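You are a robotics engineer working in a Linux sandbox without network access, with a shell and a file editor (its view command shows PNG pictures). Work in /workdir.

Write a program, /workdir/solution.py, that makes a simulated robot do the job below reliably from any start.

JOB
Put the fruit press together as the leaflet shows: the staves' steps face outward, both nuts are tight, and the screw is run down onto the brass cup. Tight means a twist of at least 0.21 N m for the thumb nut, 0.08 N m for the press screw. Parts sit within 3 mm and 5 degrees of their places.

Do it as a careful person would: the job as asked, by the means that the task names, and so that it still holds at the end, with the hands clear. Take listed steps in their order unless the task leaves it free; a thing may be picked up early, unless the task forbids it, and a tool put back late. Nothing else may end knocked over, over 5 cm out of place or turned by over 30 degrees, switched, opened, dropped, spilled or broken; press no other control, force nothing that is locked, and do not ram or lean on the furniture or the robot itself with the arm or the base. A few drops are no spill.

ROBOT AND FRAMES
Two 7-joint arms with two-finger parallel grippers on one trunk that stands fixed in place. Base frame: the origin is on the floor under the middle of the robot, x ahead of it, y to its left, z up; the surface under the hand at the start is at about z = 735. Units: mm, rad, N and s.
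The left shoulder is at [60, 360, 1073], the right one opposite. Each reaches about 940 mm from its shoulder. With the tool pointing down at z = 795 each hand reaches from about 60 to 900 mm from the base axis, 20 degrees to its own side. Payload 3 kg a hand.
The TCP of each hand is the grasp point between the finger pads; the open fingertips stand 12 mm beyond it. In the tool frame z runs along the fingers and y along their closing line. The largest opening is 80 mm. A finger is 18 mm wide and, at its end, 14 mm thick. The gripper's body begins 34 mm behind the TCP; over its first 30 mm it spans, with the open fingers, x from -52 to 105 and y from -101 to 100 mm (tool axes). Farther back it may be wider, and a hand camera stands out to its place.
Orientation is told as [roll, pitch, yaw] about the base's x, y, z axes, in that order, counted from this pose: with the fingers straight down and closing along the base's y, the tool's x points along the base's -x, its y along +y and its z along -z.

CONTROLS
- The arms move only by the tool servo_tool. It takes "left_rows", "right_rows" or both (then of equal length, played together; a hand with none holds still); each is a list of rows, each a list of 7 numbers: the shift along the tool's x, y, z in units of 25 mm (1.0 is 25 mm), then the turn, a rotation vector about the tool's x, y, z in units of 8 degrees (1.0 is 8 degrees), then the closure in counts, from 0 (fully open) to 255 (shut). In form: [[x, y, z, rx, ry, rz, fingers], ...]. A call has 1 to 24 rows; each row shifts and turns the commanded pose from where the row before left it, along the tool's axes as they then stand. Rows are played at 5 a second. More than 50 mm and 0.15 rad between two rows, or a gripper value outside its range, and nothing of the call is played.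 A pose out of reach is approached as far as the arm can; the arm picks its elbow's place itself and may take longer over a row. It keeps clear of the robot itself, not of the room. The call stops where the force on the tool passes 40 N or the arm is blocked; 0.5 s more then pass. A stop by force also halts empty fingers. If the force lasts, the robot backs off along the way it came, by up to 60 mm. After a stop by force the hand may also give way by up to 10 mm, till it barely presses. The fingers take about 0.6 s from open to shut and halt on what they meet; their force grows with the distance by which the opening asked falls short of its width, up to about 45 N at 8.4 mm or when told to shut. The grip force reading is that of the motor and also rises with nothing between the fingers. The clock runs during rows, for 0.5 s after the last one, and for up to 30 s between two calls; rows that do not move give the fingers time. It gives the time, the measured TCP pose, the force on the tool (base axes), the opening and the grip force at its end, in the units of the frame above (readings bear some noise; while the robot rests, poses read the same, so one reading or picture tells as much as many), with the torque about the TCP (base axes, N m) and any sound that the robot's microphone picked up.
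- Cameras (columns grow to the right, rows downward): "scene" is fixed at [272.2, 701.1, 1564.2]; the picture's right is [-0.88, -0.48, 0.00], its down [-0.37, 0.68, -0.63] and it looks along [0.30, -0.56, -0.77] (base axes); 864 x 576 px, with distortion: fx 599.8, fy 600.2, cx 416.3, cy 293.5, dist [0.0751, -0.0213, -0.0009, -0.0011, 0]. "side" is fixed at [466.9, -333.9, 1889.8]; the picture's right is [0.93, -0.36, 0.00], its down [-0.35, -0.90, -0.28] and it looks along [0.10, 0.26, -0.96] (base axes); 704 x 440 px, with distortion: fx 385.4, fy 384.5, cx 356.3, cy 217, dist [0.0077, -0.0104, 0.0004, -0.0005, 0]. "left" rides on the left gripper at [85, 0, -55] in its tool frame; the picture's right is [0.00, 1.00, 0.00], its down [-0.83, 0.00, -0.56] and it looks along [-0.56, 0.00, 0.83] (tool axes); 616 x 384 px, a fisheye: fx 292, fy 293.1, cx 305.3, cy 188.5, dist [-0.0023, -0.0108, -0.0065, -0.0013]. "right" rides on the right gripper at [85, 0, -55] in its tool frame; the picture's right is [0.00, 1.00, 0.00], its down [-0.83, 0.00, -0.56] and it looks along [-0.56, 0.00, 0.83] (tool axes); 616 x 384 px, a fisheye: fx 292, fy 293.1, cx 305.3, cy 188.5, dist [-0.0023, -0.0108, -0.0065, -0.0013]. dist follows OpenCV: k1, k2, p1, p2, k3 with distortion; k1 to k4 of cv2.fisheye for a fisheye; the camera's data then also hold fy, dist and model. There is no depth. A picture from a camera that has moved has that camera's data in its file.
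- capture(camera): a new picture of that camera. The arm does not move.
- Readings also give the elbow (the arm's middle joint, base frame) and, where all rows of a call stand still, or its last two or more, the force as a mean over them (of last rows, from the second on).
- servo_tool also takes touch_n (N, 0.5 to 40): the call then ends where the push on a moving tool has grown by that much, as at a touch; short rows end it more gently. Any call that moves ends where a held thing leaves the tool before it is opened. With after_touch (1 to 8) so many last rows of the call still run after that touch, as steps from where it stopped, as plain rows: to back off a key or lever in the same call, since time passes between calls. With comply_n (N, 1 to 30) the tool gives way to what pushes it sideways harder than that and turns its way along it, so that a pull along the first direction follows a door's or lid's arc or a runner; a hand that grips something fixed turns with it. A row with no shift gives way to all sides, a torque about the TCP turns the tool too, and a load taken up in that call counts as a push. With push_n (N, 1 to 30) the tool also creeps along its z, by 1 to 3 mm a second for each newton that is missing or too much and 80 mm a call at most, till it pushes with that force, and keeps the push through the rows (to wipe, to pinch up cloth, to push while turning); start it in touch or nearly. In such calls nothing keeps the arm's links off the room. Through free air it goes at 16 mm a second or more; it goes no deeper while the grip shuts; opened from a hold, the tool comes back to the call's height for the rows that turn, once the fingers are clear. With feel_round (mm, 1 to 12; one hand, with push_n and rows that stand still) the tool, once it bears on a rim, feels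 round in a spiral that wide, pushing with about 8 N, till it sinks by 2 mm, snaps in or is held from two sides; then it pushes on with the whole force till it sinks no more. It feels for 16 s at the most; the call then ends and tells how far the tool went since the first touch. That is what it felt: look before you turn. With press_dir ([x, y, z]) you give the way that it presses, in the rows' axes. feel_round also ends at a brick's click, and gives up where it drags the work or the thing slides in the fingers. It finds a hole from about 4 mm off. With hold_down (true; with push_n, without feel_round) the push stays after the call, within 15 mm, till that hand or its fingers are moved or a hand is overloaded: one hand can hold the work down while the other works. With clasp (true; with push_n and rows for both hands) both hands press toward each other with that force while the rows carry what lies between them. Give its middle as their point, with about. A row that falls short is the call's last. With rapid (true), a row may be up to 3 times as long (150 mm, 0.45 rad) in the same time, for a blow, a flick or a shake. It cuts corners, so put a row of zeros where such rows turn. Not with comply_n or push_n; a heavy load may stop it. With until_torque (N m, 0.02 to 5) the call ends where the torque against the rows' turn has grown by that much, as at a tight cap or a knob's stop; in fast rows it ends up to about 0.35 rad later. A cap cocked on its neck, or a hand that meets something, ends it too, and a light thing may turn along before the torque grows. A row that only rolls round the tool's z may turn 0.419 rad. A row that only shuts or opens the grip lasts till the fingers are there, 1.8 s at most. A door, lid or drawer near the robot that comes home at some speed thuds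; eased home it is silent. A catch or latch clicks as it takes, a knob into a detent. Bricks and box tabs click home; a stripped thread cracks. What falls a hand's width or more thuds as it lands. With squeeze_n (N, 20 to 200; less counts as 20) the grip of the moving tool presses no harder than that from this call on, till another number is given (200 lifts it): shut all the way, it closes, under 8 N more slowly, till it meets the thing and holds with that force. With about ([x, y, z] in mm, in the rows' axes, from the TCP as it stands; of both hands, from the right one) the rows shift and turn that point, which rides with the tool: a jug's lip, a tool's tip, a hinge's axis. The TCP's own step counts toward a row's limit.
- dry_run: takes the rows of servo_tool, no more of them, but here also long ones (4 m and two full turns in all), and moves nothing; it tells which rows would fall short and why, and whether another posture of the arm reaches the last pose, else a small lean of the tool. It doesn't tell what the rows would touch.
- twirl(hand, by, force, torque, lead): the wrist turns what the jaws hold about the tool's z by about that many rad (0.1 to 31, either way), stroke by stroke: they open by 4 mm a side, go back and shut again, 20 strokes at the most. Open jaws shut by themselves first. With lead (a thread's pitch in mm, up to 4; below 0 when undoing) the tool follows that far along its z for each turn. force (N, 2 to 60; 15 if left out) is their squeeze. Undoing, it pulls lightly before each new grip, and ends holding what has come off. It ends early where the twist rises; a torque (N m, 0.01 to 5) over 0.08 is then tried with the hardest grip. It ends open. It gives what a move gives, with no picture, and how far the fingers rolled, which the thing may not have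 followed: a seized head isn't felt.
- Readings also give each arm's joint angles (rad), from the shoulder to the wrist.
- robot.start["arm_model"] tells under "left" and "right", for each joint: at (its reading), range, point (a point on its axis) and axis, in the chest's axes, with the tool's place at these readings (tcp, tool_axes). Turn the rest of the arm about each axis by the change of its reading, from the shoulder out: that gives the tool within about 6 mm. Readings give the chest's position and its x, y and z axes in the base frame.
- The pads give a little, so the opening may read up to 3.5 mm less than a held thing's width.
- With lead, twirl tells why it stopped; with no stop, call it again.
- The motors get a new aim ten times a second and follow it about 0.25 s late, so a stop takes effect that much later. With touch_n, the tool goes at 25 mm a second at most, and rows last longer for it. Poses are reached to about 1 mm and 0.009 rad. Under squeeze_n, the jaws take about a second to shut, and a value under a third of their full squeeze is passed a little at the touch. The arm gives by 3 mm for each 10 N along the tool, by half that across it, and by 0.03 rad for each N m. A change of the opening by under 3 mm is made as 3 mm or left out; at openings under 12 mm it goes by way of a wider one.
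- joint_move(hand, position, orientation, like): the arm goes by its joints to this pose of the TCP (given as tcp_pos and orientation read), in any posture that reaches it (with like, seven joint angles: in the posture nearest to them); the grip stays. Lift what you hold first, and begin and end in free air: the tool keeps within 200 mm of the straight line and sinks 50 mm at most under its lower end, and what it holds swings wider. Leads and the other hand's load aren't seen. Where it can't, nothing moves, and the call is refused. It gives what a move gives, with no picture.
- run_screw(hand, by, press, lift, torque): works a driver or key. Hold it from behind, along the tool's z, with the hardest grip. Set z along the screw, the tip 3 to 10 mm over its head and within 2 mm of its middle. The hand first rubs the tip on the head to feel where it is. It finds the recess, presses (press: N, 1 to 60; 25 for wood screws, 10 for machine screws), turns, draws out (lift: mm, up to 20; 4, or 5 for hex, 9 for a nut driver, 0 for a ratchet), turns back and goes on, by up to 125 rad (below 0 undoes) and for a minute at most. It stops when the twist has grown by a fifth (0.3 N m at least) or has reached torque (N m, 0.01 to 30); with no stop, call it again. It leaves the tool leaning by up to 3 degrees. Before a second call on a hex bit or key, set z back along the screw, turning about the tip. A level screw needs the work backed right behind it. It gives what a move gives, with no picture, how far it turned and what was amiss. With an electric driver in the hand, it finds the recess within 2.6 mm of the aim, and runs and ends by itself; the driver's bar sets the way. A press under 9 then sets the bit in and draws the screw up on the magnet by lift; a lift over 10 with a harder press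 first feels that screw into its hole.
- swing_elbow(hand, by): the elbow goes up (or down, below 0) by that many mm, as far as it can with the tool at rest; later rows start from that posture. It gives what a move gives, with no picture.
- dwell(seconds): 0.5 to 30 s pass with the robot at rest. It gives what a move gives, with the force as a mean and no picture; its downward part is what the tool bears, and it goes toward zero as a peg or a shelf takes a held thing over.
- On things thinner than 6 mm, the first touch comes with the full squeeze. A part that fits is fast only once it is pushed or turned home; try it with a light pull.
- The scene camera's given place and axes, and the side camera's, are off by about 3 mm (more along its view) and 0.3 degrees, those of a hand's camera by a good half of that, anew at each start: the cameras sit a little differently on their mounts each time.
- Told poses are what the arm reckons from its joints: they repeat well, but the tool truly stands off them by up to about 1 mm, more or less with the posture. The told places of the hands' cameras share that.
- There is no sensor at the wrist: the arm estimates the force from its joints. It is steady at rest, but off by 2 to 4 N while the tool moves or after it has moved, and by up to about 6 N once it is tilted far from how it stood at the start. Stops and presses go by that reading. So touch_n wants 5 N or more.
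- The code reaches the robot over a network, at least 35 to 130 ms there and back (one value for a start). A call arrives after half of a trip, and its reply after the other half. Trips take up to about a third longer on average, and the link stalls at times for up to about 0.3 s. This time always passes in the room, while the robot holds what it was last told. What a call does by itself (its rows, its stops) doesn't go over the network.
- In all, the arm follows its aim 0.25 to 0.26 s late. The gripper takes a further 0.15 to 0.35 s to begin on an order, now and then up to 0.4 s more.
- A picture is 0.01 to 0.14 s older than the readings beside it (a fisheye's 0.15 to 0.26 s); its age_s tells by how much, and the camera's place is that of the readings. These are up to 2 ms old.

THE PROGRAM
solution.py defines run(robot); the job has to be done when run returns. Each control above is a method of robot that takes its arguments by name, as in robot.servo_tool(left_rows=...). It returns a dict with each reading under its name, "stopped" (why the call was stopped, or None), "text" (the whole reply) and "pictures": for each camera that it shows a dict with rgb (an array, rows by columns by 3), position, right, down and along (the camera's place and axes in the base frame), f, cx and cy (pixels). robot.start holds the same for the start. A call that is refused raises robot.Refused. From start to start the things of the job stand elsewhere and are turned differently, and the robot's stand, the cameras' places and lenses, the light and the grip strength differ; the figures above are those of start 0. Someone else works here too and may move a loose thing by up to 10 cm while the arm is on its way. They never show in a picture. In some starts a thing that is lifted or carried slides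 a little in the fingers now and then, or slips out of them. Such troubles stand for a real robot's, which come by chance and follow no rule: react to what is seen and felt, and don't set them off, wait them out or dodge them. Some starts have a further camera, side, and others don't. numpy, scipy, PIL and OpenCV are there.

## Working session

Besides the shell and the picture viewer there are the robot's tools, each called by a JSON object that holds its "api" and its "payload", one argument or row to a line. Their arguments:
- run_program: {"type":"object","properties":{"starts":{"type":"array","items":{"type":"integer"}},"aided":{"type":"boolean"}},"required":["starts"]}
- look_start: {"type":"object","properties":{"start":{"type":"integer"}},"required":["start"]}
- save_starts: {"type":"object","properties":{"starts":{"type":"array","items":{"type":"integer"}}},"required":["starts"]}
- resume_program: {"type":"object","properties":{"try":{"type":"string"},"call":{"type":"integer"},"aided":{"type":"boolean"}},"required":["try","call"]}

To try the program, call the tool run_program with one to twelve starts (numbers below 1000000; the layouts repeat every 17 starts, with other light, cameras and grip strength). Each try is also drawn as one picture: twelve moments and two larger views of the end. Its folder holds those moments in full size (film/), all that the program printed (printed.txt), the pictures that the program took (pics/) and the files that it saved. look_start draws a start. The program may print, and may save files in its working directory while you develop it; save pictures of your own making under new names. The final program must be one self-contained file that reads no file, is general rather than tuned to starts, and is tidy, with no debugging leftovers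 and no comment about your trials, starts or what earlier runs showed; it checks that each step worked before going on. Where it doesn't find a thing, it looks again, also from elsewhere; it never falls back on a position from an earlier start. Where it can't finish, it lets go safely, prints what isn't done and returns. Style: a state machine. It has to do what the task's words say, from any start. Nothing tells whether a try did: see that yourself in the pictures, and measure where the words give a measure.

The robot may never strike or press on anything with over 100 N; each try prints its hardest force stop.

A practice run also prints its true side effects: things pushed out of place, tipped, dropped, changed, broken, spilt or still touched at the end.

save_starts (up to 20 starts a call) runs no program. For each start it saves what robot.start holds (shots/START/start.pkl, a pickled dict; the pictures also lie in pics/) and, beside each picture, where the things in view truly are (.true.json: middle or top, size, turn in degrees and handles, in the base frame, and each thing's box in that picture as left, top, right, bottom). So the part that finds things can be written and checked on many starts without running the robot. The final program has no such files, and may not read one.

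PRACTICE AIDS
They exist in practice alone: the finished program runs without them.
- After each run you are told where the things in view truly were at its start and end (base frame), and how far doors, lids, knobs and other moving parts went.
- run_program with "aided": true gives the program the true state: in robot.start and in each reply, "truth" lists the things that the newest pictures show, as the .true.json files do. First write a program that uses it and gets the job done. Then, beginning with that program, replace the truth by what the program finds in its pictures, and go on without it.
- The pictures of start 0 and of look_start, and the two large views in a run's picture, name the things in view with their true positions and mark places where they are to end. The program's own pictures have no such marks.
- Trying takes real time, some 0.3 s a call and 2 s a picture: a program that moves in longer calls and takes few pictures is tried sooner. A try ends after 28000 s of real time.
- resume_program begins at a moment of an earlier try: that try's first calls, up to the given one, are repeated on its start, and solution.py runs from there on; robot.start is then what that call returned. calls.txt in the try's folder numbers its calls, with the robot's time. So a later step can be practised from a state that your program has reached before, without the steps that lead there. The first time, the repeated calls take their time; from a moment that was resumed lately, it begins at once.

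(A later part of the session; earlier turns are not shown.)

```bash
cd /workdir; cat src/4_survey.py; cat dev/d1.py; cat dev/c1.py; cat dev/dv.py; cat dev/mot.py
```

```text
# ---------------------------------------------------------------- finding things

# Mean and spread of log(red / green), log(green / blue) and log(green), less the table's.
COLOURS = {
    "table": ((0.0, 0.0, -0.03), (0.035, 0.06, 0.25)),
    "red": ((0.53, -0.05, -0.75), (0.2, 0.1, 0.5)),
    "print": ((0.6, 0.0, -1.4), (0.35, 0.3, 0.55)),
    "brass": ((0.08, 0.52, 0.03), (0.09, 0.28, 0.3)),
    "wood": ((0.14, 0.19, -0.22), (0.07, 0.09, 0.25)),
    "brown": ((0.19, 0.19, -0.8), (0.08, 0.16, 0.33)),
    "dark": ((0.0, 0.0, -1.15), (0.09, 0.18, 0.6)),
    "steel": ((-0.02, -0.12, -0.15), (0.045, 0.07, 0.5)),
}


class Chart:
    """Maps of the materials at given heights above the table, fused from several views."""
    CELL = 2.5

    def __init__(self, views, xs=(230, 1120), ys=(-720, 720)):
        grid = np.meshgrid(np.arange(*xs, self.CELL), np.arange(*ys, self.CELL), indexing="ij")
        self.ground = np.stack([*grid, np.full_like(grid[0], TABLE)], axis=-1)
        self.views = views
        self.tones = [self.tones_of(view) for view in views]
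        self.levels = {}

    def tones_of(self, view):
        """The picture's tones less the table's, and where it is not taken up by the hand."""
        red, green, blue = np.moveaxis(np.log(view.image + 4), -1, 0)
        tones = np.dstack([red - green, green - blue, green])
        hand = np.zeros(green.shape, np.uint8)
        for solid in view.fingers.shape.solids:
            corners = apply(solid.pose, solid.half * list(itertools.product((-1, 1), repeat=3)))
            hull = view.project(apply(view.to_camera(view.fingers), corners)).astype(np.int32)
            cv2.fillConvexPoly(hand, cv2.convexHull(hull), 1)
        free = view.shows(np.moveaxis(np.indices(green.shape)[::-1], 0, -1))
        free = (free & (cv2.dilate(hand, np.ones((11, 11), np.uint8)) == 0)).astype(np.float32)
        x, y = np.mgrid[330:1000:8, -620:620:8]
        pixels = view.project(apply(view.to_camera(), np.dstack([x, y, 0 * x + TABLE])))
        seen = view.sample(pixels, tones)[view.sample(pixels, free) > 0.9]
        seen = seen[seen[:, 2] >= np.percentile(seen[:, 2], 40)] if len(seen) else np.zeros((1, 3))
        table = np.median(seen, axis=0)
        for _ in range(8):
            weight = np.exp(-(((seen - table) / (0.03, 0.04, 0.15)) ** 2).sum(axis=1)) + 1e-9
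            table = weight @ seen / weight.sum()
        return np.dstack([tones - table, free]).astype(np.float32)

    def layer(self, colour, height):
        """How much each cell at that height looks like the material."""
        if height not in self.levels:
            level = []
            for view, tones in zip(self.views, self.tones):
                points = apply(view.to_camera(), self.ground + height * UP).astype(np.float32)
                drop = (view.pose @ view.mount.pose)[2, 3] - TABLE - height
                seen = view.sample(view.project(points), tones)
                steep = max(drop, 0) / norm(points, axis=-1)
                level.append((seen[..., :3].astype(np.float16),
                              (seen[..., 3] * steep ** 8).astype(np.float32)))
            self.levels = {height: level}
        mean, spread = np.array(COLOURS[colour], np.float32)
        alike = sum(weight * np.exp(-(((seen - mean) / spread) ** 2).sum(axis=-1) / 2)
                    for seen, weight in self.levels[height])
        return alike / (sum(weight for _, weight in self.levels[height]) + 1e-3)

    def templates(self, shape):
        """For each material and height, the shape's top faces against their surroundings."""
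        reach = max(norm(s.pose[:2, 3]) + norm(s.half) for s in shape.solids if s.colour) + 14
        axis = np.arange(-int(reach / self.CELL), int(reach / self.CELL) + 1) * self.CELL
        x, y = np.meshgrid(axis, axis, indexing="ij")
        faces = []
        for solid in shape.solids:
            if solid.colour:
                top = solid.pose[2, 3] + (solid.half[2] if solid.pose[2, 2] > 0.99 else 0)
                gap = solid.distance(np.dstack([x, y, 0 * x + top - 0.01]))
                if solid.colour == "print":
                    gap = np.hypot((x - solid.pose[0, 3]) * 2, y - solid.pose[1, 3]) - solid.half[0]
                faces.append((solid.colour, round(top), gap))
        templates = {}
        for colour, top in sorted({face[:2] for face in faces}, key=lambda face: face[::-1]):
            own = np.min([g for c, t, g in faces if (c, t) == (colour, top)], axis=0)
            alike = np.min([g for c, t, g in faces if c == colour], axis=0)
            higher = np.min([g for c, t, g in faces if t > top] + [0 * x + 9], axis=0)
            inside = np.clip(1 - own / 1.2, 0, 1) * (higher > 0.5)
            around = (own < 12) & (alike > 4)
            templates[colour, top] = inside / inside.sum() - around / max(around.sum(), 1)
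        if shape.alone:
            gap = np.min([g for _, _, g in faces], axis=0)
            around = (gap > 6) & (gap < 14)
            templates["table", 0] = 0.5 * around / around.sum()
        return templates

    def peaks(self, shape, taken=(), count=1, turns=None):
        """The best (score, pose) pairs for the shape standing on the table, clear of the taken."""
        templates = self.templates(shape)
        layers = [self.layer(*key) for key in templates]
        size = len(next(iter(templates.values())))
        if turns is None:
            turns = np.arange(0, shape.period, 330 / size) if shape.period > 30 else [0]
        best = np.full(self.ground.shape[:2], -1.0, np.float32)
        best_turn = np.zeros_like(best)
        for turn in turns:
            spin = cv2.getRotationMatrix2D(((size - 1) / 2,) * 2, turn, 1)
            score = sum(cv2.filter2D(layer, -1, cv2.warpAffine(template, spin, (size, size)),
                                     borderType=cv2.BORDER_CONSTANT)
                        for layer, template in zip(layers, templates.values())) / len(layers)
            best_turn[score > best] = turn
            best = np.maximum(best, score)
        for thing in taken:
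            for solid in thing.solids():
                level = self.ground + (solid.pose[2, 3] - TABLE) * UP
                best[solid.distance(level) < 10] = -1
        found = []
        for _ in range(count):
            cell = np.unravel_index(np.argmax(best), best.shape)
            found.append((float(best[cell]), frame(*self.ground[cell], best_turn[cell])))
            best[norm(self.ground - self.ground[cell], axis=-1) < 26] = -1
        return found

    def find(self, name, taken, count=1, shape=None, turns=None):
        """Up to so many things of that name whose colours and edges the views bear out."""
        shape = shape or SHAPES[name]
        rated = []
        for score, pose in self.peaks(shape, taken, count + 2, turns):
            if score > 0.15 and (len(rated) < count or score > 0.7 * rated[count - 1][1]):
                thing = Thing(name, shape, pose)
                match = measure(thing, self.views, (6, 6, 0, 0, 0, min(shape.period, 6)), taken)
                rated.append((score * match, score, thing))
        rated.sort(key=lambda entry: -entry[0])
        self.log=[(round(r[1]*100),round(r[0]/r[1]*100)) for r in rated]
        return [thing for rating, _, thing in rated[:count] if rating > 0.08]


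from dv import *
import sys
out={}
for s in range(17+int(sys.argv[1]),34,2):
    V,M,T=load(s); V=V[:8]; t0=time.time()
    for h in M: search(sight([(v,v.fingers) for v in V if v.h==h],[],8),M[h],[6,6,7,0,0,0]); adjust(sight([(v,v.fingers) for v in V if v.h==h],[],2),{M[h]:(NOM,[2,2,2.5,.15,.15,.15])})
    ch=Chart(V); N={t.name:t for t in T}; W=[]; txt=[]
    for n in ['base','leaflet','rack','screw','beam','wide hoop','narrow hoop','plate','cup','nut']:
        k=2 if n=='nut' else 1
        f=ch.find(n,W,k,FULL_RACK if n=='rack' else None,np.arange(-60,61,2) if n=='leaflet' else None); W+=f; e=''
        if len(f)<k: e='MISSING'
        elif n in N and apart(f[0].pose,N[n].pose)>3: e=' e%.0f'%apart(f[0].pose,N[n].pose)
        if n=='screw':
            b=Thing('block',SHAPES['block'],f[0].pose.copy()); e='%.2f %.0f'%(measure(b,V,[3,3,0,0,0,10],W),heading(b.pose)-heading(f[0].pose)); W.append(b)
        if n=='rack':
            r=f[0]; r.shape=SHAPES['rack']; st=[Thing('stave',SHAPES['stave'],r.pose@sl) for sl in SLOTS]; W+=st; d=[];er=[]
            for t in st:
                c=[Thing('stave',t.shape,t.pose@frame(yaw=a)) for a in(0,180)]; q=[measure(x,V,[1.5,1.5,0,0,0,0],[w for w in W if w is not t]) for x in c]; t.pose=c[np.argmax(q)].pose
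                tt=min((x for x in T if x.name=='stave'),key=lambda x:apart(x.pose,t.pose)); er.append(apart(tt.pose,t.pose)); d.append(abs(q[0]-q[1])*(1 if abs(wrap(heading(t.pose)-heading(tt.pose)))<90 else -1))
            e=' st %.1f %.2f %.2f'%(max(er),min(d),np.mean(d))
        txt.append(n[:3]+str(ch.log).replace(' ','').replace('),(',' ')[2:-2]+' '+e)
    print(s,'|'.join(txt),'%.0fs'%(time.time()-t0)); out[s]=[(t.name,t.pose) for t in W]
pickle.dump(out,open('found%s.pkl'%sys.argv[1],'wb'))
from dv import *
for s in SHAPES['base'].solids: s.sharp=False
out={}; D=[]
def cal(M,vs,base):
    S=sight([(v,v.fingers) for v in vs],[],8); search(S,M,[6,6,7,0,0,0])
    measure(base,vs,[4,4,4,0,0,3])
    pri={M:(NOM,[2,2,2.5,.15,.15,.15]),base:(base.pose,[9,9,9,0,0,9])}; pri.update({v:(v.pose,[.3,.3,.3,.06,.06,.06]) for v in vs})
    for _ in range(2): q=adjust(sight([(v,base) for v in vs]+[(v,v.fingers) for v in vs],[],2),pri)
    return q
for s in range(17,34):
    out[s]={}; line_=[]
    for h in('left','right'):
        res=[]
        for sub in ([0,1,2,3,4,5,6,7,8],[0,1,2,3],[0,1,2,3,4,6,7],[0,1,2,3,6,7],[0,1,2,3,5,8]):
            V,M,T=load(s); base=Thing('base',SHAPES['base'],T[0].pose.copy()); vs=[v for v in V if v.h==h]
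            q=cal(M[h],[vs[i] for i in sub],base); res.append(M[h].pose)
            if len(res)==1:
                out[s][h]=M[h].pose; out[s]['b'+h]=base.pose; line_+=[untwist(inv(NOM)@M[h].pose),xyz(base)-xyz(T[0]),round(q,2)]
        D.append([np.r_[apply(r@inv(res[0]),np.array([0,0,130.]))-[0,0,130],untwist(r@inv(res[0]))[3:]] for r in res[1:]])
    if s<22: print(s,*line_)
pickle.dump(out,open('cal.pkl','wb'))
A=np.array([untwist(inv(NOM)@o[h]) for o in out.values() for h in('left','right')]); print(A.mean(0),A.std(0))
print(np.sqrt(np.mean(np.square(D),0)),np.abs(D).max(0))
A=np.array([untwist(inv(o['bleft'])@o['bright']) for o in out.values()]); print(A.mean(0),A.std(0)); print(np.mean([o['bleft'][2,3]+o['bright'][2,3] for o in out.values()])/2)
from sol import *
import sol, pickle, glob, json, time
from view import tile
np.set_printoptions(precision=2,suppress=True,linewidth=200)
def tool(tcp,ori):
    T=np.eye(4); T[:3,:3]=Rotation.from_euler('xyz',ori).as_matrix(); T[:3,3]=tcp; return T@FINGERS_DOWN
a=np.radians(34.2); NOM=np.eye(4); NOM[:3,:3]=np.array([[0,1,0],[-np.cos(a),0,-np.sin(a)],[-np.sin(a),0,np.cos(a)]]).T; NOM[:3,3]=85,0,-55
def campose(p):
    T=np.eye(4); u,_,v=np.linalg.svd(np.array([p['right'],p['down'],p['along']]).T); T[:3,:3]=u@v; T[:3,3]=p['position']; return T
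def load(s,cal=False):
    D=pickle.load(open(glob.glob(f'/workdir/runs/01[34]_start{s}/data.pkl')[0],'rb'))
    M={h:Mount(NOM.copy()) for h in('left','right')}
    if cal:
        c=pickle.load(open('/workdir/dev/cal.pkl','rb'))[s]
        for h in M: M[h].pose=c[h]
    V=[]
    for v in D['views']:
        w=View(v['pic'],tool(v['tcp'],v['ori']),M[v['h']],v['w']); w.h=v['h']; w.tag=v['tag']; w.w=v['w']; V.append(w)
    tr=D['truth']; tr=tr['things'] if isinstance(tr,dict) else tr
    return V,M,truth(tr)
def truth(tr):
    out=[]
    for t in tr:
        x,y,z=t['centre']; yaw=t['yaw']; n=t['name']
        if n=='press base': out.append(Thing('base',SHAPES['base'],frame(x,y,735,yaw)@frame(y=10.5)))
        elif n=='stave': out.append(Thing(n,SHAPES[n],frame(x,y,z-50,yaw-90)))
        elif 'hoop' in n: out.append(Thing(n,SHAPES[n],frame(x,y,z-8,yaw)))
        elif n=='pressing plate': out.append(Thing('plate',SHAPES['plate'],frame(x,y,z-36)))
        elif n=='thrust cup': out.append(Thing('cup',SHAPES['cup'],frame(x,y,z-8)))
        elif n=='press beam': out.append(Thing('beam',SHAPES['beam'],frame(x,y,z-13,yaw)))
    return out
def picview(path,mount,w=80):
    d=json.load(open(path.replace('.png','.json'))); d['rgb']=cv2.imread(path)[:,:,::-1].copy()
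    return View(d,campose(d)@inv(NOM),mount,w)
def show(view,things,others=(),size=600,pad=12,gain=1.0,win=None):
    S=[Sighting(view,t,others,1) for t in things]; P=np.vstack([s.pixels for s in S])
    if len(P)==0: return np.zeros((size,size,3),np.uint8)
    c=(P.min(0)+P.max(0))/2; r=np.ptp(P,axis=0).max()/2+pad
    if win is not None: c,r=np.array(win[:2]),win[2]
    k=size/(2*r); M=np.array([[k,0,-(c[0]-r)*k],[0,k,-(c[1]-r)*k]])
    im=cv2.warpAffine(np.clip(255*(view.image[:,:,::-1]/255)**(1/gain),0,255).astype(np.uint8),M,(size,size),flags=cv2.INTER_CUBIC)
    for s in S:
        if len(s.points)==0: continue
        f,st=s.matches(1.0)
        for p,e,w in zip(s.pixels,f,st):
            q=(M[:,:2]@p+M[:,2])*16
            cv2.circle(im,(int(q[0]),int(q[1])),22,(0,255,0) if w>0.3 and abs(e)<0.7 else (255,0,255) if w>0.3 else (255,128,0),-1,cv2.LINE_AA,4)
    return im
def xyz(t): return np.r_[t.pose[:3,3],heading(t.pose)]
def rawedges(shape,eye): return np.vstack([shape.marks]+[s.edges(eye) for s in shape.solids if s.sharp])[:,:3]
def fitdims(make,p,cases,sig=3,free=None,reaches=(4,3,2,1.5,1,1),others=None):
    """cases: list of (thing,[views]); make(p,thing)->Shape; free: six sigmas of each thing's pose"""
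    p=np.array(p,float)*1.0007+0.003; p0=p.copy(); n=len(p); ax=np.zeros(6,bool) if free is None else np.array(free)>0; m=ax.sum()
    for reach in reaches:
        rows=[];E=[];W=[]
        for i,(t,vs) in enumerate(cases):
            t.shape=make(p,t); alt=[make(p+1e-4*d,t) for d in np.eye(n)]
            for s in sight([(v,t) for v in vs],others[i] if others else [],4):
                tc=s.view.to_camera(t); eye=inv(tc)[:3,3]; raw=rawedges(t.shape,eye)
                idx=np.argmin(((s.points[:,None]-raw[None])**2).sum(-1),1)
                J=np.zeros((len(idx),n+m*len(cases)))
                try:
                    for k in range(n): J[:,k]=((s.view.project(apply(tc,rawedges(alt[k],eye)[idx]))-s.pixels)*s.normals).sum(1)/1e-4
                except IndexError: continue
                if np.abs(J).max()>50: continue
                if m: J[:,n+m*i:n+m*i+m]=s.slopes(t,ax)
                f,w=s.matches(reach); rows.append(J);E.append(-f);W.append(w)
        J=np.vstack(rows);e=np.concatenate(E);w0=np.concatenate(W); st=np.r_[np.ones(n)/np.square(sig),np.tile(np.array(free,float)[ax]**-2,len(cases)) if m else []]
        d=np.zeros(J.shape[1])
        for _ in range(5):
            w=w0/(1+((e+J@d)/(0.4*reach))**2); H=(J.T*w)@J+np.diag(st); d=-np.linalg.solve(H,J.T@(w*e)+st*np.r_[p-p0,np.zeros(len(d)-n)])
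        p+=d[:n]
        for i,(t,vs) in enumerate(cases):
            mv=np.zeros(6); mv[ax]=d[n+m*i:n+m*i+m]; t.pose=t.pose@twist(mv)
    for t,vs in cases: t.shape=make(p,t)
    print('dims',p,'sd',np.sqrt(np.diag(np.linalg.inv(H)))[:n],'match',np.mean(w0*np.exp(-(e+J@d)**2)).round(2))
    return p
def start0():
    M={h:Mount(NOM.copy()) for h in('left','right')}
    try:
        c=pickle.load(open('/workdir/dev/cal0.pkl','rb'))
        for h in M: M[h].pose=c[h]
    except FileNotFoundError: pass
    tr=json.load(open('/workdir/shots/0/pics/000_side.true.json')); tr=tr['things'] if isinstance(tr,dict) else tr
    return M,truth(tr)
def runviews(run,M,w=80):
    out={}
    for f in sorted(glob.glob(f'/workdir/runs/{run}_start*/pics/*.png')):
        n,h=f.split('/')[-1][:-4].split('_')
        if h in M: out[n+h[0]]=picview(f,M[h],w); out[n+h[0]].h=h
    return out
import numpy as np, math
from scipy.spatial.transform import Rotation as Rot
np.set_printoptions(precision=2,suppress=True,linewidth=200)
R0=np.diag([-1.,1,-1])
def ori(yaw=0,tilt=0,roll=0):
    """yaw about z, then tilt about the closing line (positive lifts the camera), roll about tool x"""
    return Rot.from_euler('z',yaw,degrees=True).as_matrix()@Rot.from_euler('yx',[tilt,roll],degrees=True).as_matrix()@R0
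def u(a): return np.array([math.cos(math.radians(a)),math.sin(math.radians(a)),0])
Z=np.array([0,0,1.])
class Arm:
    def __init__(s,robot,h,last,yaw=None):
        s.r=robot; s.h=h; s.last=last; s.g=0; s.p,s.R=s.pose(); s.yaw=0; s.yaw=s.yawof(s.R,yaw if yaw is not None else (-67 if h=='left' else 53))
    def yawof(s,R,near):
        q=Rot.from_matrix(R@R0).as_quat(); a=math.degrees(2*math.atan2(q[2],q[3]))
        return near+(a-near+180)%360-180
    def pose(s):
        return np.array(s.last[s.h+'_tcp_pos'],float), Rot.from_euler('xyz',s.last[s.h+'_orientation']).as_matrix()@R0
    def rows(s,p1,R1,yaw1,step=45,astep=0.14):
        p,R=s.p,s.R
        l0=Rot.from_matrix(R@ori(s.yaw).T).as_rotvec(); l1=Rot.from_matrix(R1@ori(yaw1).T).as_rotvec()
        n=max(1,math.ceil(np.linalg.norm(p1-p)/step),math.ceil(math.hypot(math.radians(yaw1-s.yaw),np.linalg.norm(l1-l0))*1.03/astep))
        out=[];Ri=R
        for i in range(1,n+1):
            Rn=Rot.from_rotvec(l0+(l1-l0)*i/n).as_matrix()@ori(s.yaw+(yaw1-s.yaw)*i/n)
            out.append([float(v) for v in [*(Ri.T@(p1-p)/n/25),*(np.degrees(Rot.from_matrix(Ri.T@Rn).as_rotvec())/8),s.g]]); Ri=Rn
        s.p,s.R,s.yaw=p1,R1,yaw1
        return out
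    def show(s,tag,p1=None,R1=None):
        p,R=s.pose(); rep=s.last; h=s.h
        if p1 is None: p1,R1=s.p,s.R
        print(h[0],tag,'t',rep['time'],'at',np.round(p,1),'err',np.round(p-p1,1),np.round(np.degrees(Rot.from_matrix(R@R1.T).as_rotvec()),1),'F',rep[h+'_wrist_force'],'T',rep[h+'_ft_torque'],'w',rep[h+'_gripper_width'],rep[h+'_grip_force'])
        extra=[l for l in rep['text'].split('\n') if not l.startswith(('left','right','time','chest','stops so'))]
        if extra: print('     ',extra)
    def sync(s):
        s.p,s.R=s.pose(); s.yaw=s.yawof(s.R,s.yaw)
    def play(s,rows,tag='',**kw):
        p1,R1=s.p,s.R
        for i in range(0,len(rows),24):
            rep=s.r.servo_tool(**{s.h+'_rows':rows[i:i+24]},**kw); s.last.update(rep)
            if rep['stopped'] or 'push_n' in kw: s.sync(); break
        if tag is not None: s.show(tag,p1,R1)
        if not rep['stopped'] and 'push_n' not in kw:
            p,R=s.pose(); s.p=s.p+0.6*(p-s.p); s.R=s.R@Rot.from_rotvec(0.4*Rot.from_matrix(s.R.T@R).as_rotvec()).as_matrix(); s.yaw=s.yawof(s.R,s.yaw)
        return rep
    def tool(s,name,**kw):
        rep=getattr(s.r,name)(hand=s.h,**kw); s.last.update(rep); s.sync(); s.show(name); return rep
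    def seg(s,p1,R1=None,near=None,step=45,astep=0.14):
        if R1 is None: R1=getattr(s,'Rw',s.R)
        s.Rw=R1
        return s.rows(np.array(p1,float),R1,s.yawof(R1,s.yaw if near is None else near),step,astep)
    def move(s,p1,R1=None,near=None,step=45,astep=0.14,tag='',**kw):
        return s.play(s.seg(p1,R1,near,step,astep),tag,**kw)
    def still(s,n=1): return [[0,0,0,0,0,0,s.g]]*n
    def grip(s,g,**kw):
        s.g=g; return s.play(s.still(),'grip %d'%g,**kw)
    def dwell(s,t=0.5):
        s.last.update(s.r.dwell(seconds=t)); s.show('dwell')
    def cap(s):
        s.dwell()
        return s.r.capture(camera=s.h)['pictures'][s.h]
    def camto(s,cp,R,**kw):
        return s.move(np.array(cp,float)-R@np.array([85,0,-55.]),R,**kw)
def arms(robot,yl=None,yr=None):
    last=dict(robot.start); return Arm(robot,'left',last,yl),Arm(robot,'right',last,yr)
```

View /workdir/start0/pics/000_scene.png

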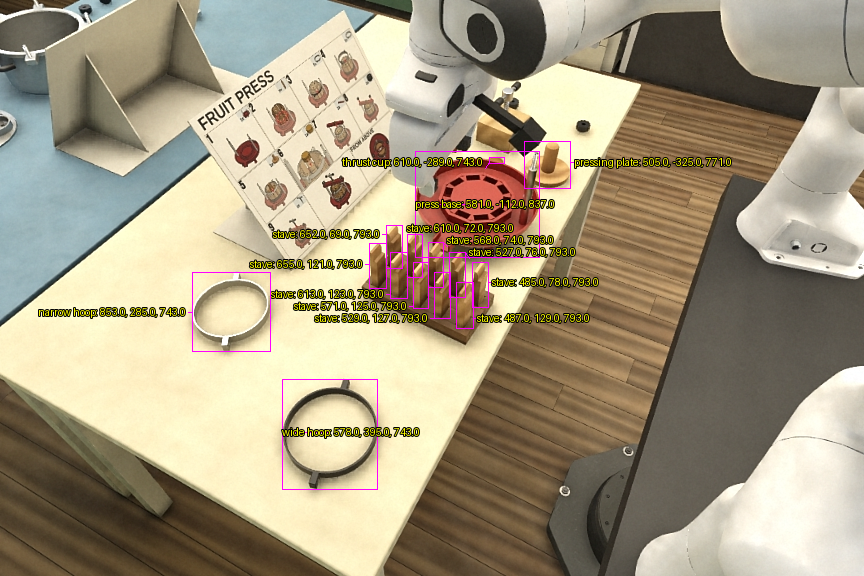

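```bash
cd /workdir; ls runs runs/010_start0 runs/012_start0 out | head -120; cat runs/012_start0/printed.txt | cut -c1-260 | tail -40; cat dev/data.py
```

```text
out:
a.png
b.png
c.png
leaf_005.png
leaf_007.png
leaf_009.png
leaf_011.png
leaf_014.png
leaf_016.png
leaf_018.png
leaf_020.png
leaf_025.png

runs:
002_start0
003_start0
004_start0
005_start0
006_start0
007_start0
008_start0
009_start0
010_start0
011_start0
012_start0
013_start17
013_start18
013_start19
013_start20
013_start21
013_start22
013_start23
013_start24
013_start25
014_start26
014_start27
014_start28
014_start29
014_start30
014_start31
014_start32
014_start33

runs/010_start0:
calls.txt
film
film.png
pics
printed.txt
solution.py

runs/012_start0:
calls.txt
film
film.png
pics
printed.txt
solution.py
r turn 4 t 723.8 at [ 578.3 -122.   999.5] err [-3.1  1.9 -1.3] [-0.3  0.4  0.3] F [-12.2, 1.5, 1.4] T [-0.45, 0.28, -0.17] w 23.1 45.6
r turn 5 t 733.8 at [ 578.  -122.   998.3] err [-3.2  1.7 -1.2] [ 0.   0.3 -0. ] F [-11.7, -1.0, 3.3] T [-0.35, 0.22, -0.22] w 23.1 45.2
r turn 6 t 744.9 at [ 578.4 -121.8  996.6] err [-3.2  2.1 -1.6] [-0.2  0.3 -0. ] F [-12.8, -2.7, 3.0] T [-0.2, 0.24, -0.14] w 23.0 45.0
r turn 7 t 755.1 at [ 578.7 -122.1  995.2] err [-3.2  1.9 -1.5] [-0.1  0.3  0.1] F [-12.2, -1.8, 1.2] T [-0.07, 0.11, -0.01] w 23.0 45.4
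r turn 8 t 765.5 at [ 577.9 -122.5  993.7] err [-3.6  1.5 -1.7] [-0.   0.1  0.1] F [-12.9, -1.4, 1.4] T [-0.35, 0.14, -0.23] w 23.0 45.0
r turn 9 t 777.1 at [ 578.5 -122.4  991.8] err [-3.   1.5 -1.7] [0.  0.2 0. ] F [-15.0, -3.1, 2.8] T [-0.23, -0.3, -0.05] w 23.0 45.2
r turn 10 t 787.5 at [ 578.6 -124.2  990.6] err [-3.  -0.4 -1.1] [ 0.   0.3 90.9] F [1.1, 1.2, -0.5] T [-0.15, -0.06, -0.05] w 23.0 44.9
      ['stopped in row 7 (right hand): the torque grew by the amount asked; the commanded pose is now the measured one']
r dwell t 788.6 at [ 578.6 -124.2  990.6] err [0. 0. 0.] [0. 0. 0.] F [1.9, 1.8, -0.4] T [-0.18, -0.04, -0.01] w 23.0 45.3
3 57.98 0.08 []
3 55.0 0.09 []
3 52.02 0.26 []
3 49.22 0.18 []
3 46.18 0.28 []
3 43.43 0.35 []
3 40.79 0.51 []
3 38.22 0.77 []
-4 40.51 -0.16 []
-4 44.4 -0.18 []
-4 48.53 -0.08 []
-4 52.31 -0.25 []
-4 56.32 -0.27 []
-4 60.68 -0.19 []
-4 64.4 -0.21 []
-4 68.53 -0.03 []
-4 72.59 0.02 []
-4 76.49 0.04 []
4 72.42 0.04 []
4 68.7 0.11 []
4 64.8 0.09 []
4 60.68 -0.01 []
4 56.78 0.06 []
4 52.83 0.05 []
4 48.7 0.17 []
4 44.69 0.1 []
4 40.68 0.18 []
4 37.76 0.54 []
r grip 150 t 823.7 at [ 578.4 -125.4  990.6] err [-0.2 -1.3 -0.1] [-0.1  0.1 -0.3] F [-0.9, 0.7, 0.7] T [-0.28, -0.18, -0.01] w 33.2 0.1
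r  t 824.7 at [ 578.3 -125.1 1051. ] err [-0.2 -0.2  0.4] [-0.   0.2 -0.4] F [-0.4, -0.4, -0.9] T [-0.18, 0.02, -0.04] w 33.2 0.1
r dwell t 825.8 at [ 578.4 -125.1 1050.4] err [ 0.  -0.1 -0.5] [-0.1  0.2 -0.3] F [-0.7, -0.5, -0.4] T [-0.16, -0.02, -0.01] w 33.2 0.1
from view import *
import pickle,glob
def load(s):
    return pickle.load(open(glob.glob(f'/workdir/runs/01[34]_start{s}/data.pkl')[0],'rb'))
```

```bash
cd /workdir; for r in 005 006 007 008 009 010 011 012; do echo "=== $r"; sed -n '/^def run/,$p' runs/${r}_start0/solution.py; done
```

```text
=== 005
def run(robot):
    L,R=arms(robot)
    R.move([400,-560,1100])
    B=np.array([581.7,-122.2,0]); by=-3.5
    st=[(487,129),(529,127),(571,125),(613,123),(655,121)]
    for i,(k,off) in enumerate([(90,0),(126,1.5),(162,-1.5),(270,2.5)]):
        phi=by+k; yp=-93
        s=np.array([*st[i],838.5])+3*u(-3)
        L.g=178
        L.move([s[0],s[1],960],ori(yp),yp,tag=None)
        L.move(s+Z*25,tag=None)
        L.move(s,step=10)
        L.grip(255)
        L.move(s+Z*30,step=10,tag=None)
        L.move(s+Z*215,tag=None)
        y=(phi+90+231)%360-231
        t=B+53*u(phi)+off*u(phi+90)
        sh=-3*u(phi+90) if k==162 else 0
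        L.move(t+Z*1053,ori(y),y,tag=None)
        L.move(t+Z*905,tag='above')
        L.cap()
        rep=L.move(t+Z*870,step=2,touch_n=6,tag='down')
        L.dwell()
        if L.pose()[0][2]>888:
            rep=L.play(L.still(2),'feel',push_n=10,feel_round=3)
            L.dwell()
        L.cap()
        L.grip(190)
        L.move(L.p*[1,1,0]+Z*980,tag=None)
    L.cap()
=== 006
def run(robot):
    L,R=arms(robot)
    R.move([400,-560,1100])
    staves(L)
    L.move([500,100,1050],ori(-60),-60); L.cap()
    hoop(L,(578,395),106-180,69,798,by+90)
=== 007
def run(robot):
    L,R=arms(robot)
    L.g=255; L.grip(170); L.move(L.p*[1,1,0]+Z*1000); L.cap()
    hoop(L,(853,285),122,63,862,by+90)
    L.move([400,450,1100],ori(0),0)
    # plate
    p=np.array([505,-325,800.]); y=by+55
    R.g=100
    R.move(p+Z*200,ori(y),y); R.move(p+Z*80); R.cap(); R.move(p,step=20); R.grip(255); R.move(p+Z*230); R.cap()
    R.move(B+Z*1030); R.move(B+Z*955); R.cap(); R.move(B+Z*850,step=5,touch_n=6); R.cap(); R.grip(150); R.move(B+Z*1000); R.cap()
    p=np.array([610,-289,749.])
    R.g=60
    R.move(p+Z*250); R.move(p+Z*80); R.cap(); R.move(p,step=20); R.grip(255); R.move(p+Z*250); R.cap()
    R.move(B+Z*1000); R.move(B+Z*905); R.cap(); R.move(B+Z*860,step=3,touch_n=6); R.cap()
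=== 008
def run(robot):
    L,R=arms(robot)
    R.g=255
    R.play(R.still(2),'feel',push_n=6,feel_round=3); R.cap()
    R.grip(120); R.move(B+Z*1000); R.cap()
    p=np.array([754,-402,755.]); y=-72
    R.g=100
    R.move(p+Z*250,ori(y),y); R.move(p+Z*120); R.cap(); R.move(p+Z*110); R.dwell(); R.move(p,step=10,touch_n=8); R.cap(); R.grip(255); R.move(p+Z*110); R.cap()
    R.move(p+Z*250)
    R.move(B+Z*1005,ori(by),by); R.move(B+Z*968); R.move(B+Z*966); R.cap(); R.move(B+Z*920,step=3,touch_n=6); R.cap()
    if R.pose()[0][2]>940:
        R.play(R.still(2),'feel',push_n=8,feel_round=3); R.cap()
=== 009
def run(robot):
    L,R=arms(robot)
    R.g=255
    R.grip(120); R.move(B+Z*1030); R.cap()
    p=np.array([491.4,-506.3,749.]); y=0
    R.g=100
    R.move(p+Z*280,ori(y),y); R.move(p+Z*80); R.cap(); R.move(p+Z*20); R.move(p,step=10,touch_n=8); R.cap(); R.grip(255); R.move(p+Z*280)
    t=B-98*u(by)
    R.move(t+Z*1030); R.move(t+Z*990); R.cap(); R.move(t+Z*962); R.cap(); R.move(t+Z*940,step=2,touch_n=5); R.cap()
    R.play(R.still(2),'feel',push_n=6,feel_round=2)
    for i in range(4):
        rep=R.tool('twirl',by=31,lead=1.25,torque=0.3); print(rep['right_joint angles']); R.cap()
=== 010
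def run(robot):
    L,R=arms(robot)
    p=np.array([588,-502,749.]); y=0
    R.g=100
    R.move(R.p+Z*150); R.move(p+Z*80,ori(y),y); p=bore(cam(R.cap()),p); print(p); R.move(p+Z*20); R.dwell(); R.move(p,step=10,touch_n=8); R.cap(); R.grip(255); R.move(p+Z*280)
    t=B-98*u(by)
    R.move(t+Z*1030); R.move(t+Z*975); R.cap(); R.move(t+Z*962); R.cap(); R.move(t+Z*940,step=2,touch_n=5); R.cap()
    R.play(R.still(2),'feel',push_n=6,feel_round=2)
    for i in range(4):
        rep=R.tool('twirl',by=31,lead=1.25,torque=0.3); print(rep['right_joint angles']); R.cap()
=== 011
def run(robot):
    L,R=arms(robot)
    R.g=255; R.grip(255)
    for d in (2,2,2,2,2,2,-3,-3,-3,-3,3,3,3,3,3):
        R.play(roll(R,d,1)+R.still(2),tag=None); print(d,round(R.yawof(R.pose()[1],R.yaw),2),R.last['right_ft_torque'][2])
    R.grip(110); R.move(R.p+Z*100)
    p=np.array([641.2,-397.2,846.]); y=83
    R.g=140
    R.move(p+Z*200,ori(y),y); R.move(p+Z*80); R.cap(); R.move(p+Z*25); R.dwell(); R.move(p,step=10,touch_n=8); R.cap(); R.grip(255); R.move(p+Z*60,step=10); R.move(p+Z*230); R.cap()
    y=150
    R.move(B+Z*1076,ori(y),y); R.move(B+Z*1050); R.cap();  R.move(B+Z*1020,step=2,touch_n=5); R.cap()
    R.play(R.still(2),'feel',push_n=6,feel_round=2); R.cap()
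    for i in range(3):
        R.play(roll(R,180,9),'turn',push_n=5)
        R.grip(150); z=R.p.copy()
        R.move(z+Z*22,tag=None); R.play(roll(R,-180,9),tag=None); R.move(z,step=11,touch_n=8); R.cap(); R.grip(255)
=== 012
def run(robot):
    L,R=arms(robot)
    for t in (0.45,0.6,0.8):
        rep=R.tool('twirl',by=3,lead=1.25,torque=t)
    R.grip(110); R.move(R.p+Z*100)
    p=np.array([641.2,-397.2,846.]); y=83
    R.g=140
    R.move(p+Z*200,ori(y),y,tag=None); R.move(p+Z*25,tag=None); R.dwell(); R.move(p,step=10,touch_n=8); R.grip(255); R.move(p+Z*60,step=10,tag=None); R.move(p+Z*230,tag=None)
    y=150
    R.move(B+Z*1076,ori(y),y); R.move(B+Z*1040); R.dwell();  R.move(B+Z*1000,step=3,touch_n=5)
    for i in range(30):
        rep=R.play(roll(R,180,12),'turn %d'%i,push_n=4,until_torque=0.35); z=R.p[2]
        if rep['stopped']: break
        R.g=150; R.play(R.still(1),tag=None)
        R.play(R.seg(B+Z*(z+22))+roll(R,-180,9),tag=None); R.move(B+Z*z,ori(y),y,step=11,touch_n=8,tag=None); R.g=255; R.play(R.still(1),tag=None)
    R.cap()
    for d in (3,)*8+(-4,)*10+(4,)*10:
        R.play(roll(R,d,1)+R.still(2),tag=None); print(d,round(R.yawof(R.pose()[1],R.yaw),2),R.last['right_ft_torque'][2],[l for l in R.last['text'].split('\n') if 'sound' in l])
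    R.grip(150); R.move(R.p+Z*60); R.cap()
```

```bash
cd /workdir; sed -n 1,34p runs/005_start0/printed.txt | cut -c1-200; echo; sed -n 1,22p runs/011_start0/printed.txt | cut -c1-200; echo; sed -n 1,10p runs/012_start0/printed.txt | cut -c1-330; echo; tail -22 runs/010_start0/printed.txt | cut -c1-330; sed -n '/^def staves/,/^def run/p' runs/006_start0/solution.py
```

```text
r  t 2.1 at [ 399.9 -561.2 1100.5] err [-0.1 -1.2  0.5] [0. 0. 0.] F [-0.4, 2.6, 0.6] T [-0.36, 0.03, -0.09] w 80.1 0.0
l  t 7.5 at [490.4 128.7 837.8] err [ 0.4 -0.1 -0.7] [0.1 0.2 0.1] F [1.0, -1.7, -0.1] T [0.28, -0.04, -0.08] w 24.7 0.0
l grip 255 t 8.8 at [490.5 128.7 837.9] err [ 0.5 -0.1 -0.6] [0.1 0.2 0.1] F [1.0, -1.7, 0.2] T [0.29, -0.01, -0.06] w 7.1 44.5
l above t 16.1 at [585.2 -69.8 905.8] err [ 0.3 -0.5  0.8] [-0.1 -0.1  0.1] F [0.7, -0.5, -0.3] T [0.09, -0.14, -0.17] w 7.1 45.0
l dwell t 17.2 at [585.  -69.7 905.5] err [ 0.1 -0.4  0.5] [0.  0.  0.2] F [1.0, -0.2, -1.7] T [-0.01, -0.15, -0.18] w 7.1 44.8
l down t 19.6 at [585.1 -69.7 893.2] err [ 0.2 -0.4 23.2] [0.  0.  0.2] F [-0.6, -2.0, 0.7] T [0.3, -0.16, -0.15] w 7.1 45.0
      ["stopped in row 8 (left hand): the force on the tool changed by as much as was asked; the commanded pose now lies on the row's line, as far along as the tool got"]
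l dwell t 20.7 at [585.1 -69.7 893.2] err [0. 0. 0.] [0. 0. 0.] F [-0.6, -1.9, 0.9] T [0.32, -0.13, -0.16] w 7.1 45.1
l feel t 26.1 at [582.8 -70.1 874.9] err [ -2.3  -0.4 -18.3] [ 0.7 -0.  -0.3] F [0.9, 0.0, 0.5] T [0.21, 0.03, -0.13] w 7.1 45.0
      ['the left tool went since the first touch: [-2.6, -0.1, -18.0]', 'stopped in row 2 (left hand): it sank and bears again, or is held from two sides; the commanded pose is now the measured one']
l dwell t 27.1 at [582.8 -70.1 874.9] err [0. 0. 0.] [-0.  -0.1 -0. ] F [0.7, 0.1, 0.2] T [0.2, 0.04, -0.16] w 7.1 44.7
l dwell t 28.3 at [582.8 -70.1 874.9] err [0. 0. 0.] [-0.  -0.1 -0. ] F [0.7, 0.2, 0.2] T [0.19, 0.04, -0.15] w 7.1 45.2
l grip 190 t 29.4 at [582.8 -70.1 874.8] err [ 0.   0.  -0.1] [-0.  -0.1 -0. ] F [0.8, -0.6, -0.3] T [0.14, 0.03, -0.15] w 20.1 0.0
l  t 36.1 at [532.7 126.3 837.8] err [ 0.7 -0.5 -0.7] [ 0.   0.  -0.2] F [-0.3, 0.0, 0.4] T [0.1, -0.05, -0.18] w 24.1 0.0
l grip 255 t 37.3 at [532.8 126.2 838. ] err [ 0.8 -0.6 -0.5] [-0.1  0.  -0.2] F [-0.3, -0.1, 0.2] T [0.08, -0.05, -0.18] w 7.1 45.1
l above t 43.5 at [552.9 -78.8 905.6] err [ 0.9 -0.5  0.6] [-0.3  0.1 -0.3] F [1.3, -1.2, -1.6] T [0.08, -0.04, -0.3] w 7.1 44.8
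l dwell t 44.6 at [552.3 -78.7 904.7] err [ 0.3 -0.4 -0.3] [-0.2  0.1 -0.3] F [1.5, -0.8, -2.6] T [0.06, -0.08, -0.31] w 7.1 45.2
l down t 48.9 at [551.7 -78.1 875.2] err [-0.3  0.2  5.2] [-0.1  0.2 -0.3] F [0.6, 0.0, 0.4] T [0.14, 0.05, -0.02] w 7.1 44.7
      ["stopped in row 18 (left hand): the force on the tool changed by as much as was asked; the commanded pose now lies on the row's line, as far along as the tool got"]
l dwell t 50.0 at [552.  -78.4 875.2] err [ 0.3 -0.3  0. ] [0.3 0.1 0.1] F [-0.5, 1.2, 0.3] T [0.25, 0.06, -0.02] w 7.1 45.1
l dwell t 51.1 at [552.  -78.5 875.2] err [ 0.3 -0.4  0. ] [0.3 0.1 0.1] F [-0.6, 1.3, 0.2] T [0.27, 0.05, -0.02] w 7.1 44.9
l grip 190 t 52.4 at [551.9 -78.5 875.2] err [ 0.2 -0.4  0. ] [-0.1 -0.1  0.1] F [1.0, -0.8, 0.8] T [0.08, 0.03, -0.11] w 20.1 0.1
l  t 58.2 at [574.2 125.  838.3] err [ 0.2  0.2 -0.2] [ 0.1 -0.3  0.2] F [0.1, -1.2, -0.4] T [0.06, 0.04, -0.12] w 24.1 0.1
l grip 255 t 59.6 at [574.1 125.  838.4] err [ 0.1  0.2 -0.1] [ 0.1 -0.3  0.2] F [0.0, -1.1, -0.2] T [0.04, 0.06, -0.12] w 7.1 45.5
l above t 65.6 at [ 533.7 -101.9  904.9] err [ 0.8 -0.5 -0.1] [-0.3 -0.3  0.2] F [0.1, -1.1, 0.4] T [0.24, 0.06, -0.31] w 7.1 45.3
l dwell t 66.7 at [ 533.6 -101.5  904.6] err [ 0.7 -0.1 -0.4] [-0.1 -0.2  0.3] F [1.7, -1.7, -0.8] T [0.29, 0.16, -0.21] w 7.1 45.1
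l down t 69.2 at [ 533.8 -102.   893.5] err [ 0.9 -0.6 23.5] [-0.1 -0.2  0.3] F [-0.4, -1.2, -0.8] T [0.19, -0.12, -0.02] w 7.1 45.2
      ["stopped in row 9 (left hand): the force on the tool changed by as much as was asked; the commanded pose now lies on the row's line, as far along as the tool got"]
l dwell t 70.3 at [ 533.7 -102.   893.5] err [-0.1  0.   0. ] [0. 0. 0.] F [-0.4, -1.2, -0.5] T [0.21, -0.11, -0.01] w 7.1 45.1
l feel t 78.2 at [ 530.8 -102.   875.6] err [ -3.    0.  -17.9] [-0.5  0.1 -0.2] F [-0.2, -0.1, 1.1] T [0.13, -0.05, -0.06] w 7.1 45.4
      ['the left tool went since the first touch: [-3.1, 0.4, -17.9]', 'stopped in row 2 (left hand): it sank and bears again, or is held from two sides; the commanded pose is now the measured one']
l dwell t 79.3 at [ 530.8 -102.   875.6] err [0. 0. 0.] [ 0.1 -0.   0.1] F [-0.3, -0.3, 0.7] T [0.1, -0.1, -0.07] w 7.1 45.3
l dwell t 80.4 at [ 530.8 -102.   875.6] err [0. 0. 0.] [ 0.1 -0.   0.1] F [-0.2, -0.1, 0.7] T [0.09, -0.07, -0.04] w 7.1 45.2
l grip 190 t 81.7 at [ 530.8 -102.   875.5] err [ 0.   0.  -0.1] [ 0.1 -0.   0.1] F [-0.1, -0.4, 0.0] T [0.08, -0.08, -0.06] w 20.1 0.0

r grip 255 t 586.4 at [ 483.4 -115.7  939.8] err [0. 0. 0.] [0. 0. 0.] F [1.7, 0.4, -0.3] T [0.06, 0.14, 0.1] w 29.8 45.3
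2 74.31 0.43
2 72.42 0.4
2 70.3 0.41
2 68.3 0.62
2 66.29 0.69
2 64.4 0.57
-3 66.18 -0.28
-3 69.1 -0.28
-3 72.36 -0.59
-3 75.29 -0.56
3 73.51 0.06
3 70.47 0.39
3 67.49 0.14
3 64.4 0.35
3 61.76 0.3
r grip 110 t 605.6 at [ 483.6 -115.6  939.6] err [-0.1  0.  -0. ] [-0.   0.  -0.8] F [0.4, 0.3, 1.9] T [-0.03, 0.19, -0.04] w 45.7 0.1
r  t 606.8 at [ 482.7 -116.4 1040.2] err [-0.9 -0.8  0.6] [ 0.  -0.  -0.6] F [0.4, -0.1, 0.5] T [-0.16, 0.04, -0.1] w 45.7 0.0
r  t 609.2 at [ 639.7 -398.  1045.5] err [-1.5 -0.8 -0.5] [ 0.2 -0.  -0.2] F [0.6, -0.1, -0.6] T [-0.01, 0.27, -0.02] w 35.7 0.0
r  t 610.4 at [ 641.6 -397.1  926.2] err [0.4 0.1 0.2] [ 0.2 -0.  -0.3] F [0.1, 0.3, 2.0] T [-0.17, 0.03, -0.2] w 35.7 0.1
r dwell t 611.5 at [ 641.7 -397.1  926.1] err [ 0.3  0.  -0. ] [ 0.1 -0.1 -0.2] F [0.3, -0.2, 1.5] T [-0.13, 0.03, -0.16] w 35.7 0.1
r  t 612.6 at [ 641.3 -397.4  870.9] err [ 0.1 -0.2 -0.1] [ 0.2 -0.1 -0.3] F [-0.9, 0.4, 1.4] T [0.04, 0.1, -0.16] w 35.7 0.0

r twirl t 605.8 at [ 483.6 -116.9  940. ] err [0. 0. 0.] [0. 0. 0.] F [2.0, -0.2, 1.1] T [0.01, 0.42, -0.14] w 46.2 0.1
      ['fingers rolled: 3.002', 'strokes: 3']
r twirl t 632.5 at [ 481.4 -116.1  941.3] err [0. 0. 0.] [0. 0. 0.] F [1.8, -0.2, 0.5] T [-0.21, 0.12, -0.11] w 46.9 0.1
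      ['fingers rolled: 3.002', 'strokes: 3']
r twirl t 658.3 at [ 480.2 -115.4  942.3] err [0. 0. 0.] [0. 0. 0.] F [-0.1, 1.2, -0.4] T [-0.37, 0.04, -0.18] w 48.3 0.2
      ['fingers rolled: 3.002', 'strokes: 3']
r grip 110 t 659.6 at [ 480.2 -115.4  942.3] err [0. 0. 0.] [ 0.1 -0.   0. ] F [0.1, 1.5, -0.3] T [-0.39, 0.06, -0.19] w 45.2 0.0
r  t 660.8 at [ 481. -116. 1042.] err [ 0.8 -0.6 -0.3] [ 0.1 -0.   0. ] F [1.7, 0.0, -0.2] T [-0.13, 0.34, -0.02] w 45.2 0.1
r dwell t 666.7 at [ 641.5 -397.1  871. ] err [ 0.   0.1 -0.2] [-0.1 -0.1 -0. ] F [1.2, -0.2, 0.8] T [-0.11, 0.07, -0.07] w 36.2 0.0
r  t 668.3 at [ 641.  -396.6  845.5] err [-0.2  0.6 -0.5] [-0.1 -0.2 -0. ] F [1.2, -0.4, 0.5] T [-0.05, 0.26, -0.04] w 36.2 0.2

r dwell t 380.7 at [ 483.4 -116.7  961.7] err [ 0.2 -0.3 -0.3] [ 0.1  0.1 -0. ] F [1.6, 0.6, 0.2] T [-0.09, 0.14, -0.2] w 30.3 44.7
r  t 382.8 at [ 484.5 -116.2  954.5] err [ 1.5  0.  14.5] [ 0.1  0.1 -0. ] F [2.6, 1.3, 0.5] T [-0.3, 0.17, -0.2] w 30.3 45.3
      ["stopped in row 7 (right hand): the force on the tool changed by as much as was asked; the commanded pose now lies on the row's line, as far along as the tool got"]
r dwell t 383.9 at [ 484.  -116.5  954.9] err [-0.5 -0.3  0.4] [ 0.  -0.1  0. ] F [3.9, 2.2, 1.4] T [-0.28, 0.12, -0.23] w 30.3 45.8
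r feel t 387.1 at [ 485.3 -116.3  948.1] err [ 0.8 -0.1 -6.4] [-0.2  0.3 -0.1] F [1.7, 1.6, 0.8] T [-0.23, 0.23, -0.23] w 30.1 45.1
      ['the right tool went since the first touch: [1.0, 0.1, -6.5]', 'stopped in row 2 (right hand): it sank and bears again, or is held from two sides; the commanded pose is now the measured one']
r twirl t 452.9 at [ 483.2 -116.3  944.1] err [0. 0. 0.] [0. 0. 0.] F [-0.3, 1.1, 0.6] T [-0.15, -0.11, -0.29] w 46.9 0.0
      ['fingers rolled: 16.755', 'strokes: 6']
[0.316, 0.012, 0.206, 2.421, 0.002, 0.703, 1.569]
r dwell t 454.0 at [ 483.2 -116.3  944. ] err [ 0.   0.  -0.1] [0. 0. 0.] F [-0.3, 1.2, 0.4] T [-0.16, -0.1, -0.29] w 46.9 0.0
r twirl t 519.7 at [ 483.3 -116.1  941.3] err [0. 0. 0.] [0. 0. 0.] F [0.2, 1.4, 0.1] T [-0.07, 0.06, -0.14] w 46.9 0.0
      ['fingers rolled: 15.708', 'strokes: 6']
[0.283, 0.021, 0.241, 2.417, -0.021, 0.703, 1.595]
r dwell t 520.8 at [ 483.3 -116.1  941.3] err [0. 0. 0.] [0. 0. 0.] F [0.2, 1.5, -0.1] T [-0.08, 0.06, -0.15] w 46.9 0.1
r twirl t 569.4 at [ 483.2 -116.2  939.8] err [0. 0. 0.] [0. 0. 0.] F [1.9, 1.1, 0.2] T [-0.11, 0.22, -0.08] w 46.9 0.0
      ['fingers rolled: 5.637', 'strokes: 5', 'stopped: the twist at the wrist rose to the torque asked for']
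[0.253, 0.024, 0.271, 2.416, -0.014, 0.705, -0.81]
r dwell t 570.5 at [ 483.2 -116.2  939.8] err [0. 0. 0.] [0. 0. 0.] F [1.8, 1.1, 0.3] T [-0.13, 0.22, -0.08] w 46.9 0.0
r twirl t 584.1 at [ 483.2 -115.8  939.8] err [0. 0. 0.] [0. 0. 0.] F [1.0, -1.2, 0.1] T [0.04, 0.15, -0.09] w 46.1 0.0
      ['fingers rolled: 0.017', 'strokes: 2', 'stopped: the twist at the wrist rose to the torque asked for']
[0.253, 0.024, 0.271, 2.416, -0.014, 0.705, -0.785]
r dwell t 585.2 at [ 483.2 -115.8  939.8] err [0. 0. 0.] [0. 0. 0.] F [1.0, -1.1, 0.1] T [0.03, 0.16, -0.1] w 46.1 0.1
def staves(L):
    st=[(487,129),(529,127),(571,125),(613,123),(655,121),(485,78),(527,76),(568,74),(610,72),(652,69)]
    for i,(k,fl) in enumerate([(18,1),(54,1),(198,1),(234,1),(270,0),(90,0),(126,0),(162,0),(306,0),(342,0)]):
        phi=by+k; yp=87 if fl else -93
        sh=4 if k%180 in(18,162) else 0
        s=np.array([*st[i],838.5])+3*u(-3)+sh*ori(yp)[:,0]
        L.g=178
        L.play(L.seg([s[0],s[1],980],ori(yp),yp)+L.seg(s+Z*25)+L.seg(s,step=10)+L.still(1),tag=None)
        L.g=255; L.play(L.still(),tag=None)
        y=wrapL(phi-90 if fl else phi+90)
        t=B+53*u(phi)+sh*ori(y)[:,0]
        L.play(L.seg(s+Z*30,step=10)+L.seg(s+Z*215)+L.seg(t+Z*1053,ori(y),y)+L.seg(t+Z*902)+L.still(2),tag=None)
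        rep=L.move(t+Z*870,step=3,touch_n=6,tag='down %d'%k)
        if L.pose()[0][2]>880:
            rep=L.play(L.still(2),'feel',push_n=10,feel_round=3)
        L.g=190
        L.play(L.still(3)+L.seg(L.p*[1,1,0]+Z*980),tag=None)
def hoop(L,c,a,ro,zf,put):
    y=wrapL(a); R=ori(y,20)
    g=np.array([*c,751])+(ro+13.5)*u(a)
    L.g=160
    L.move(g+Z*240,R,y,tag=None)
    L.move(g+Z*60,tag=None); L.cap()
    L.move(g,step=10,touch_n=8); L.cap()
    L.grip(255); L.cap()
    L.move(g+Z*40,step=10); L.cap()
    L.move(g+Z*240)
    y=wrapL(put); t=B+(ro+13.5)*u(put)
    L.move(t+Z*991,ori(y,20),y); L.cap()
    L.move(t+Z*905); L.cap()
    L.move(t+Z*(zf+12),step=3,touch_n=5); L.cap()
def run(robot):
```

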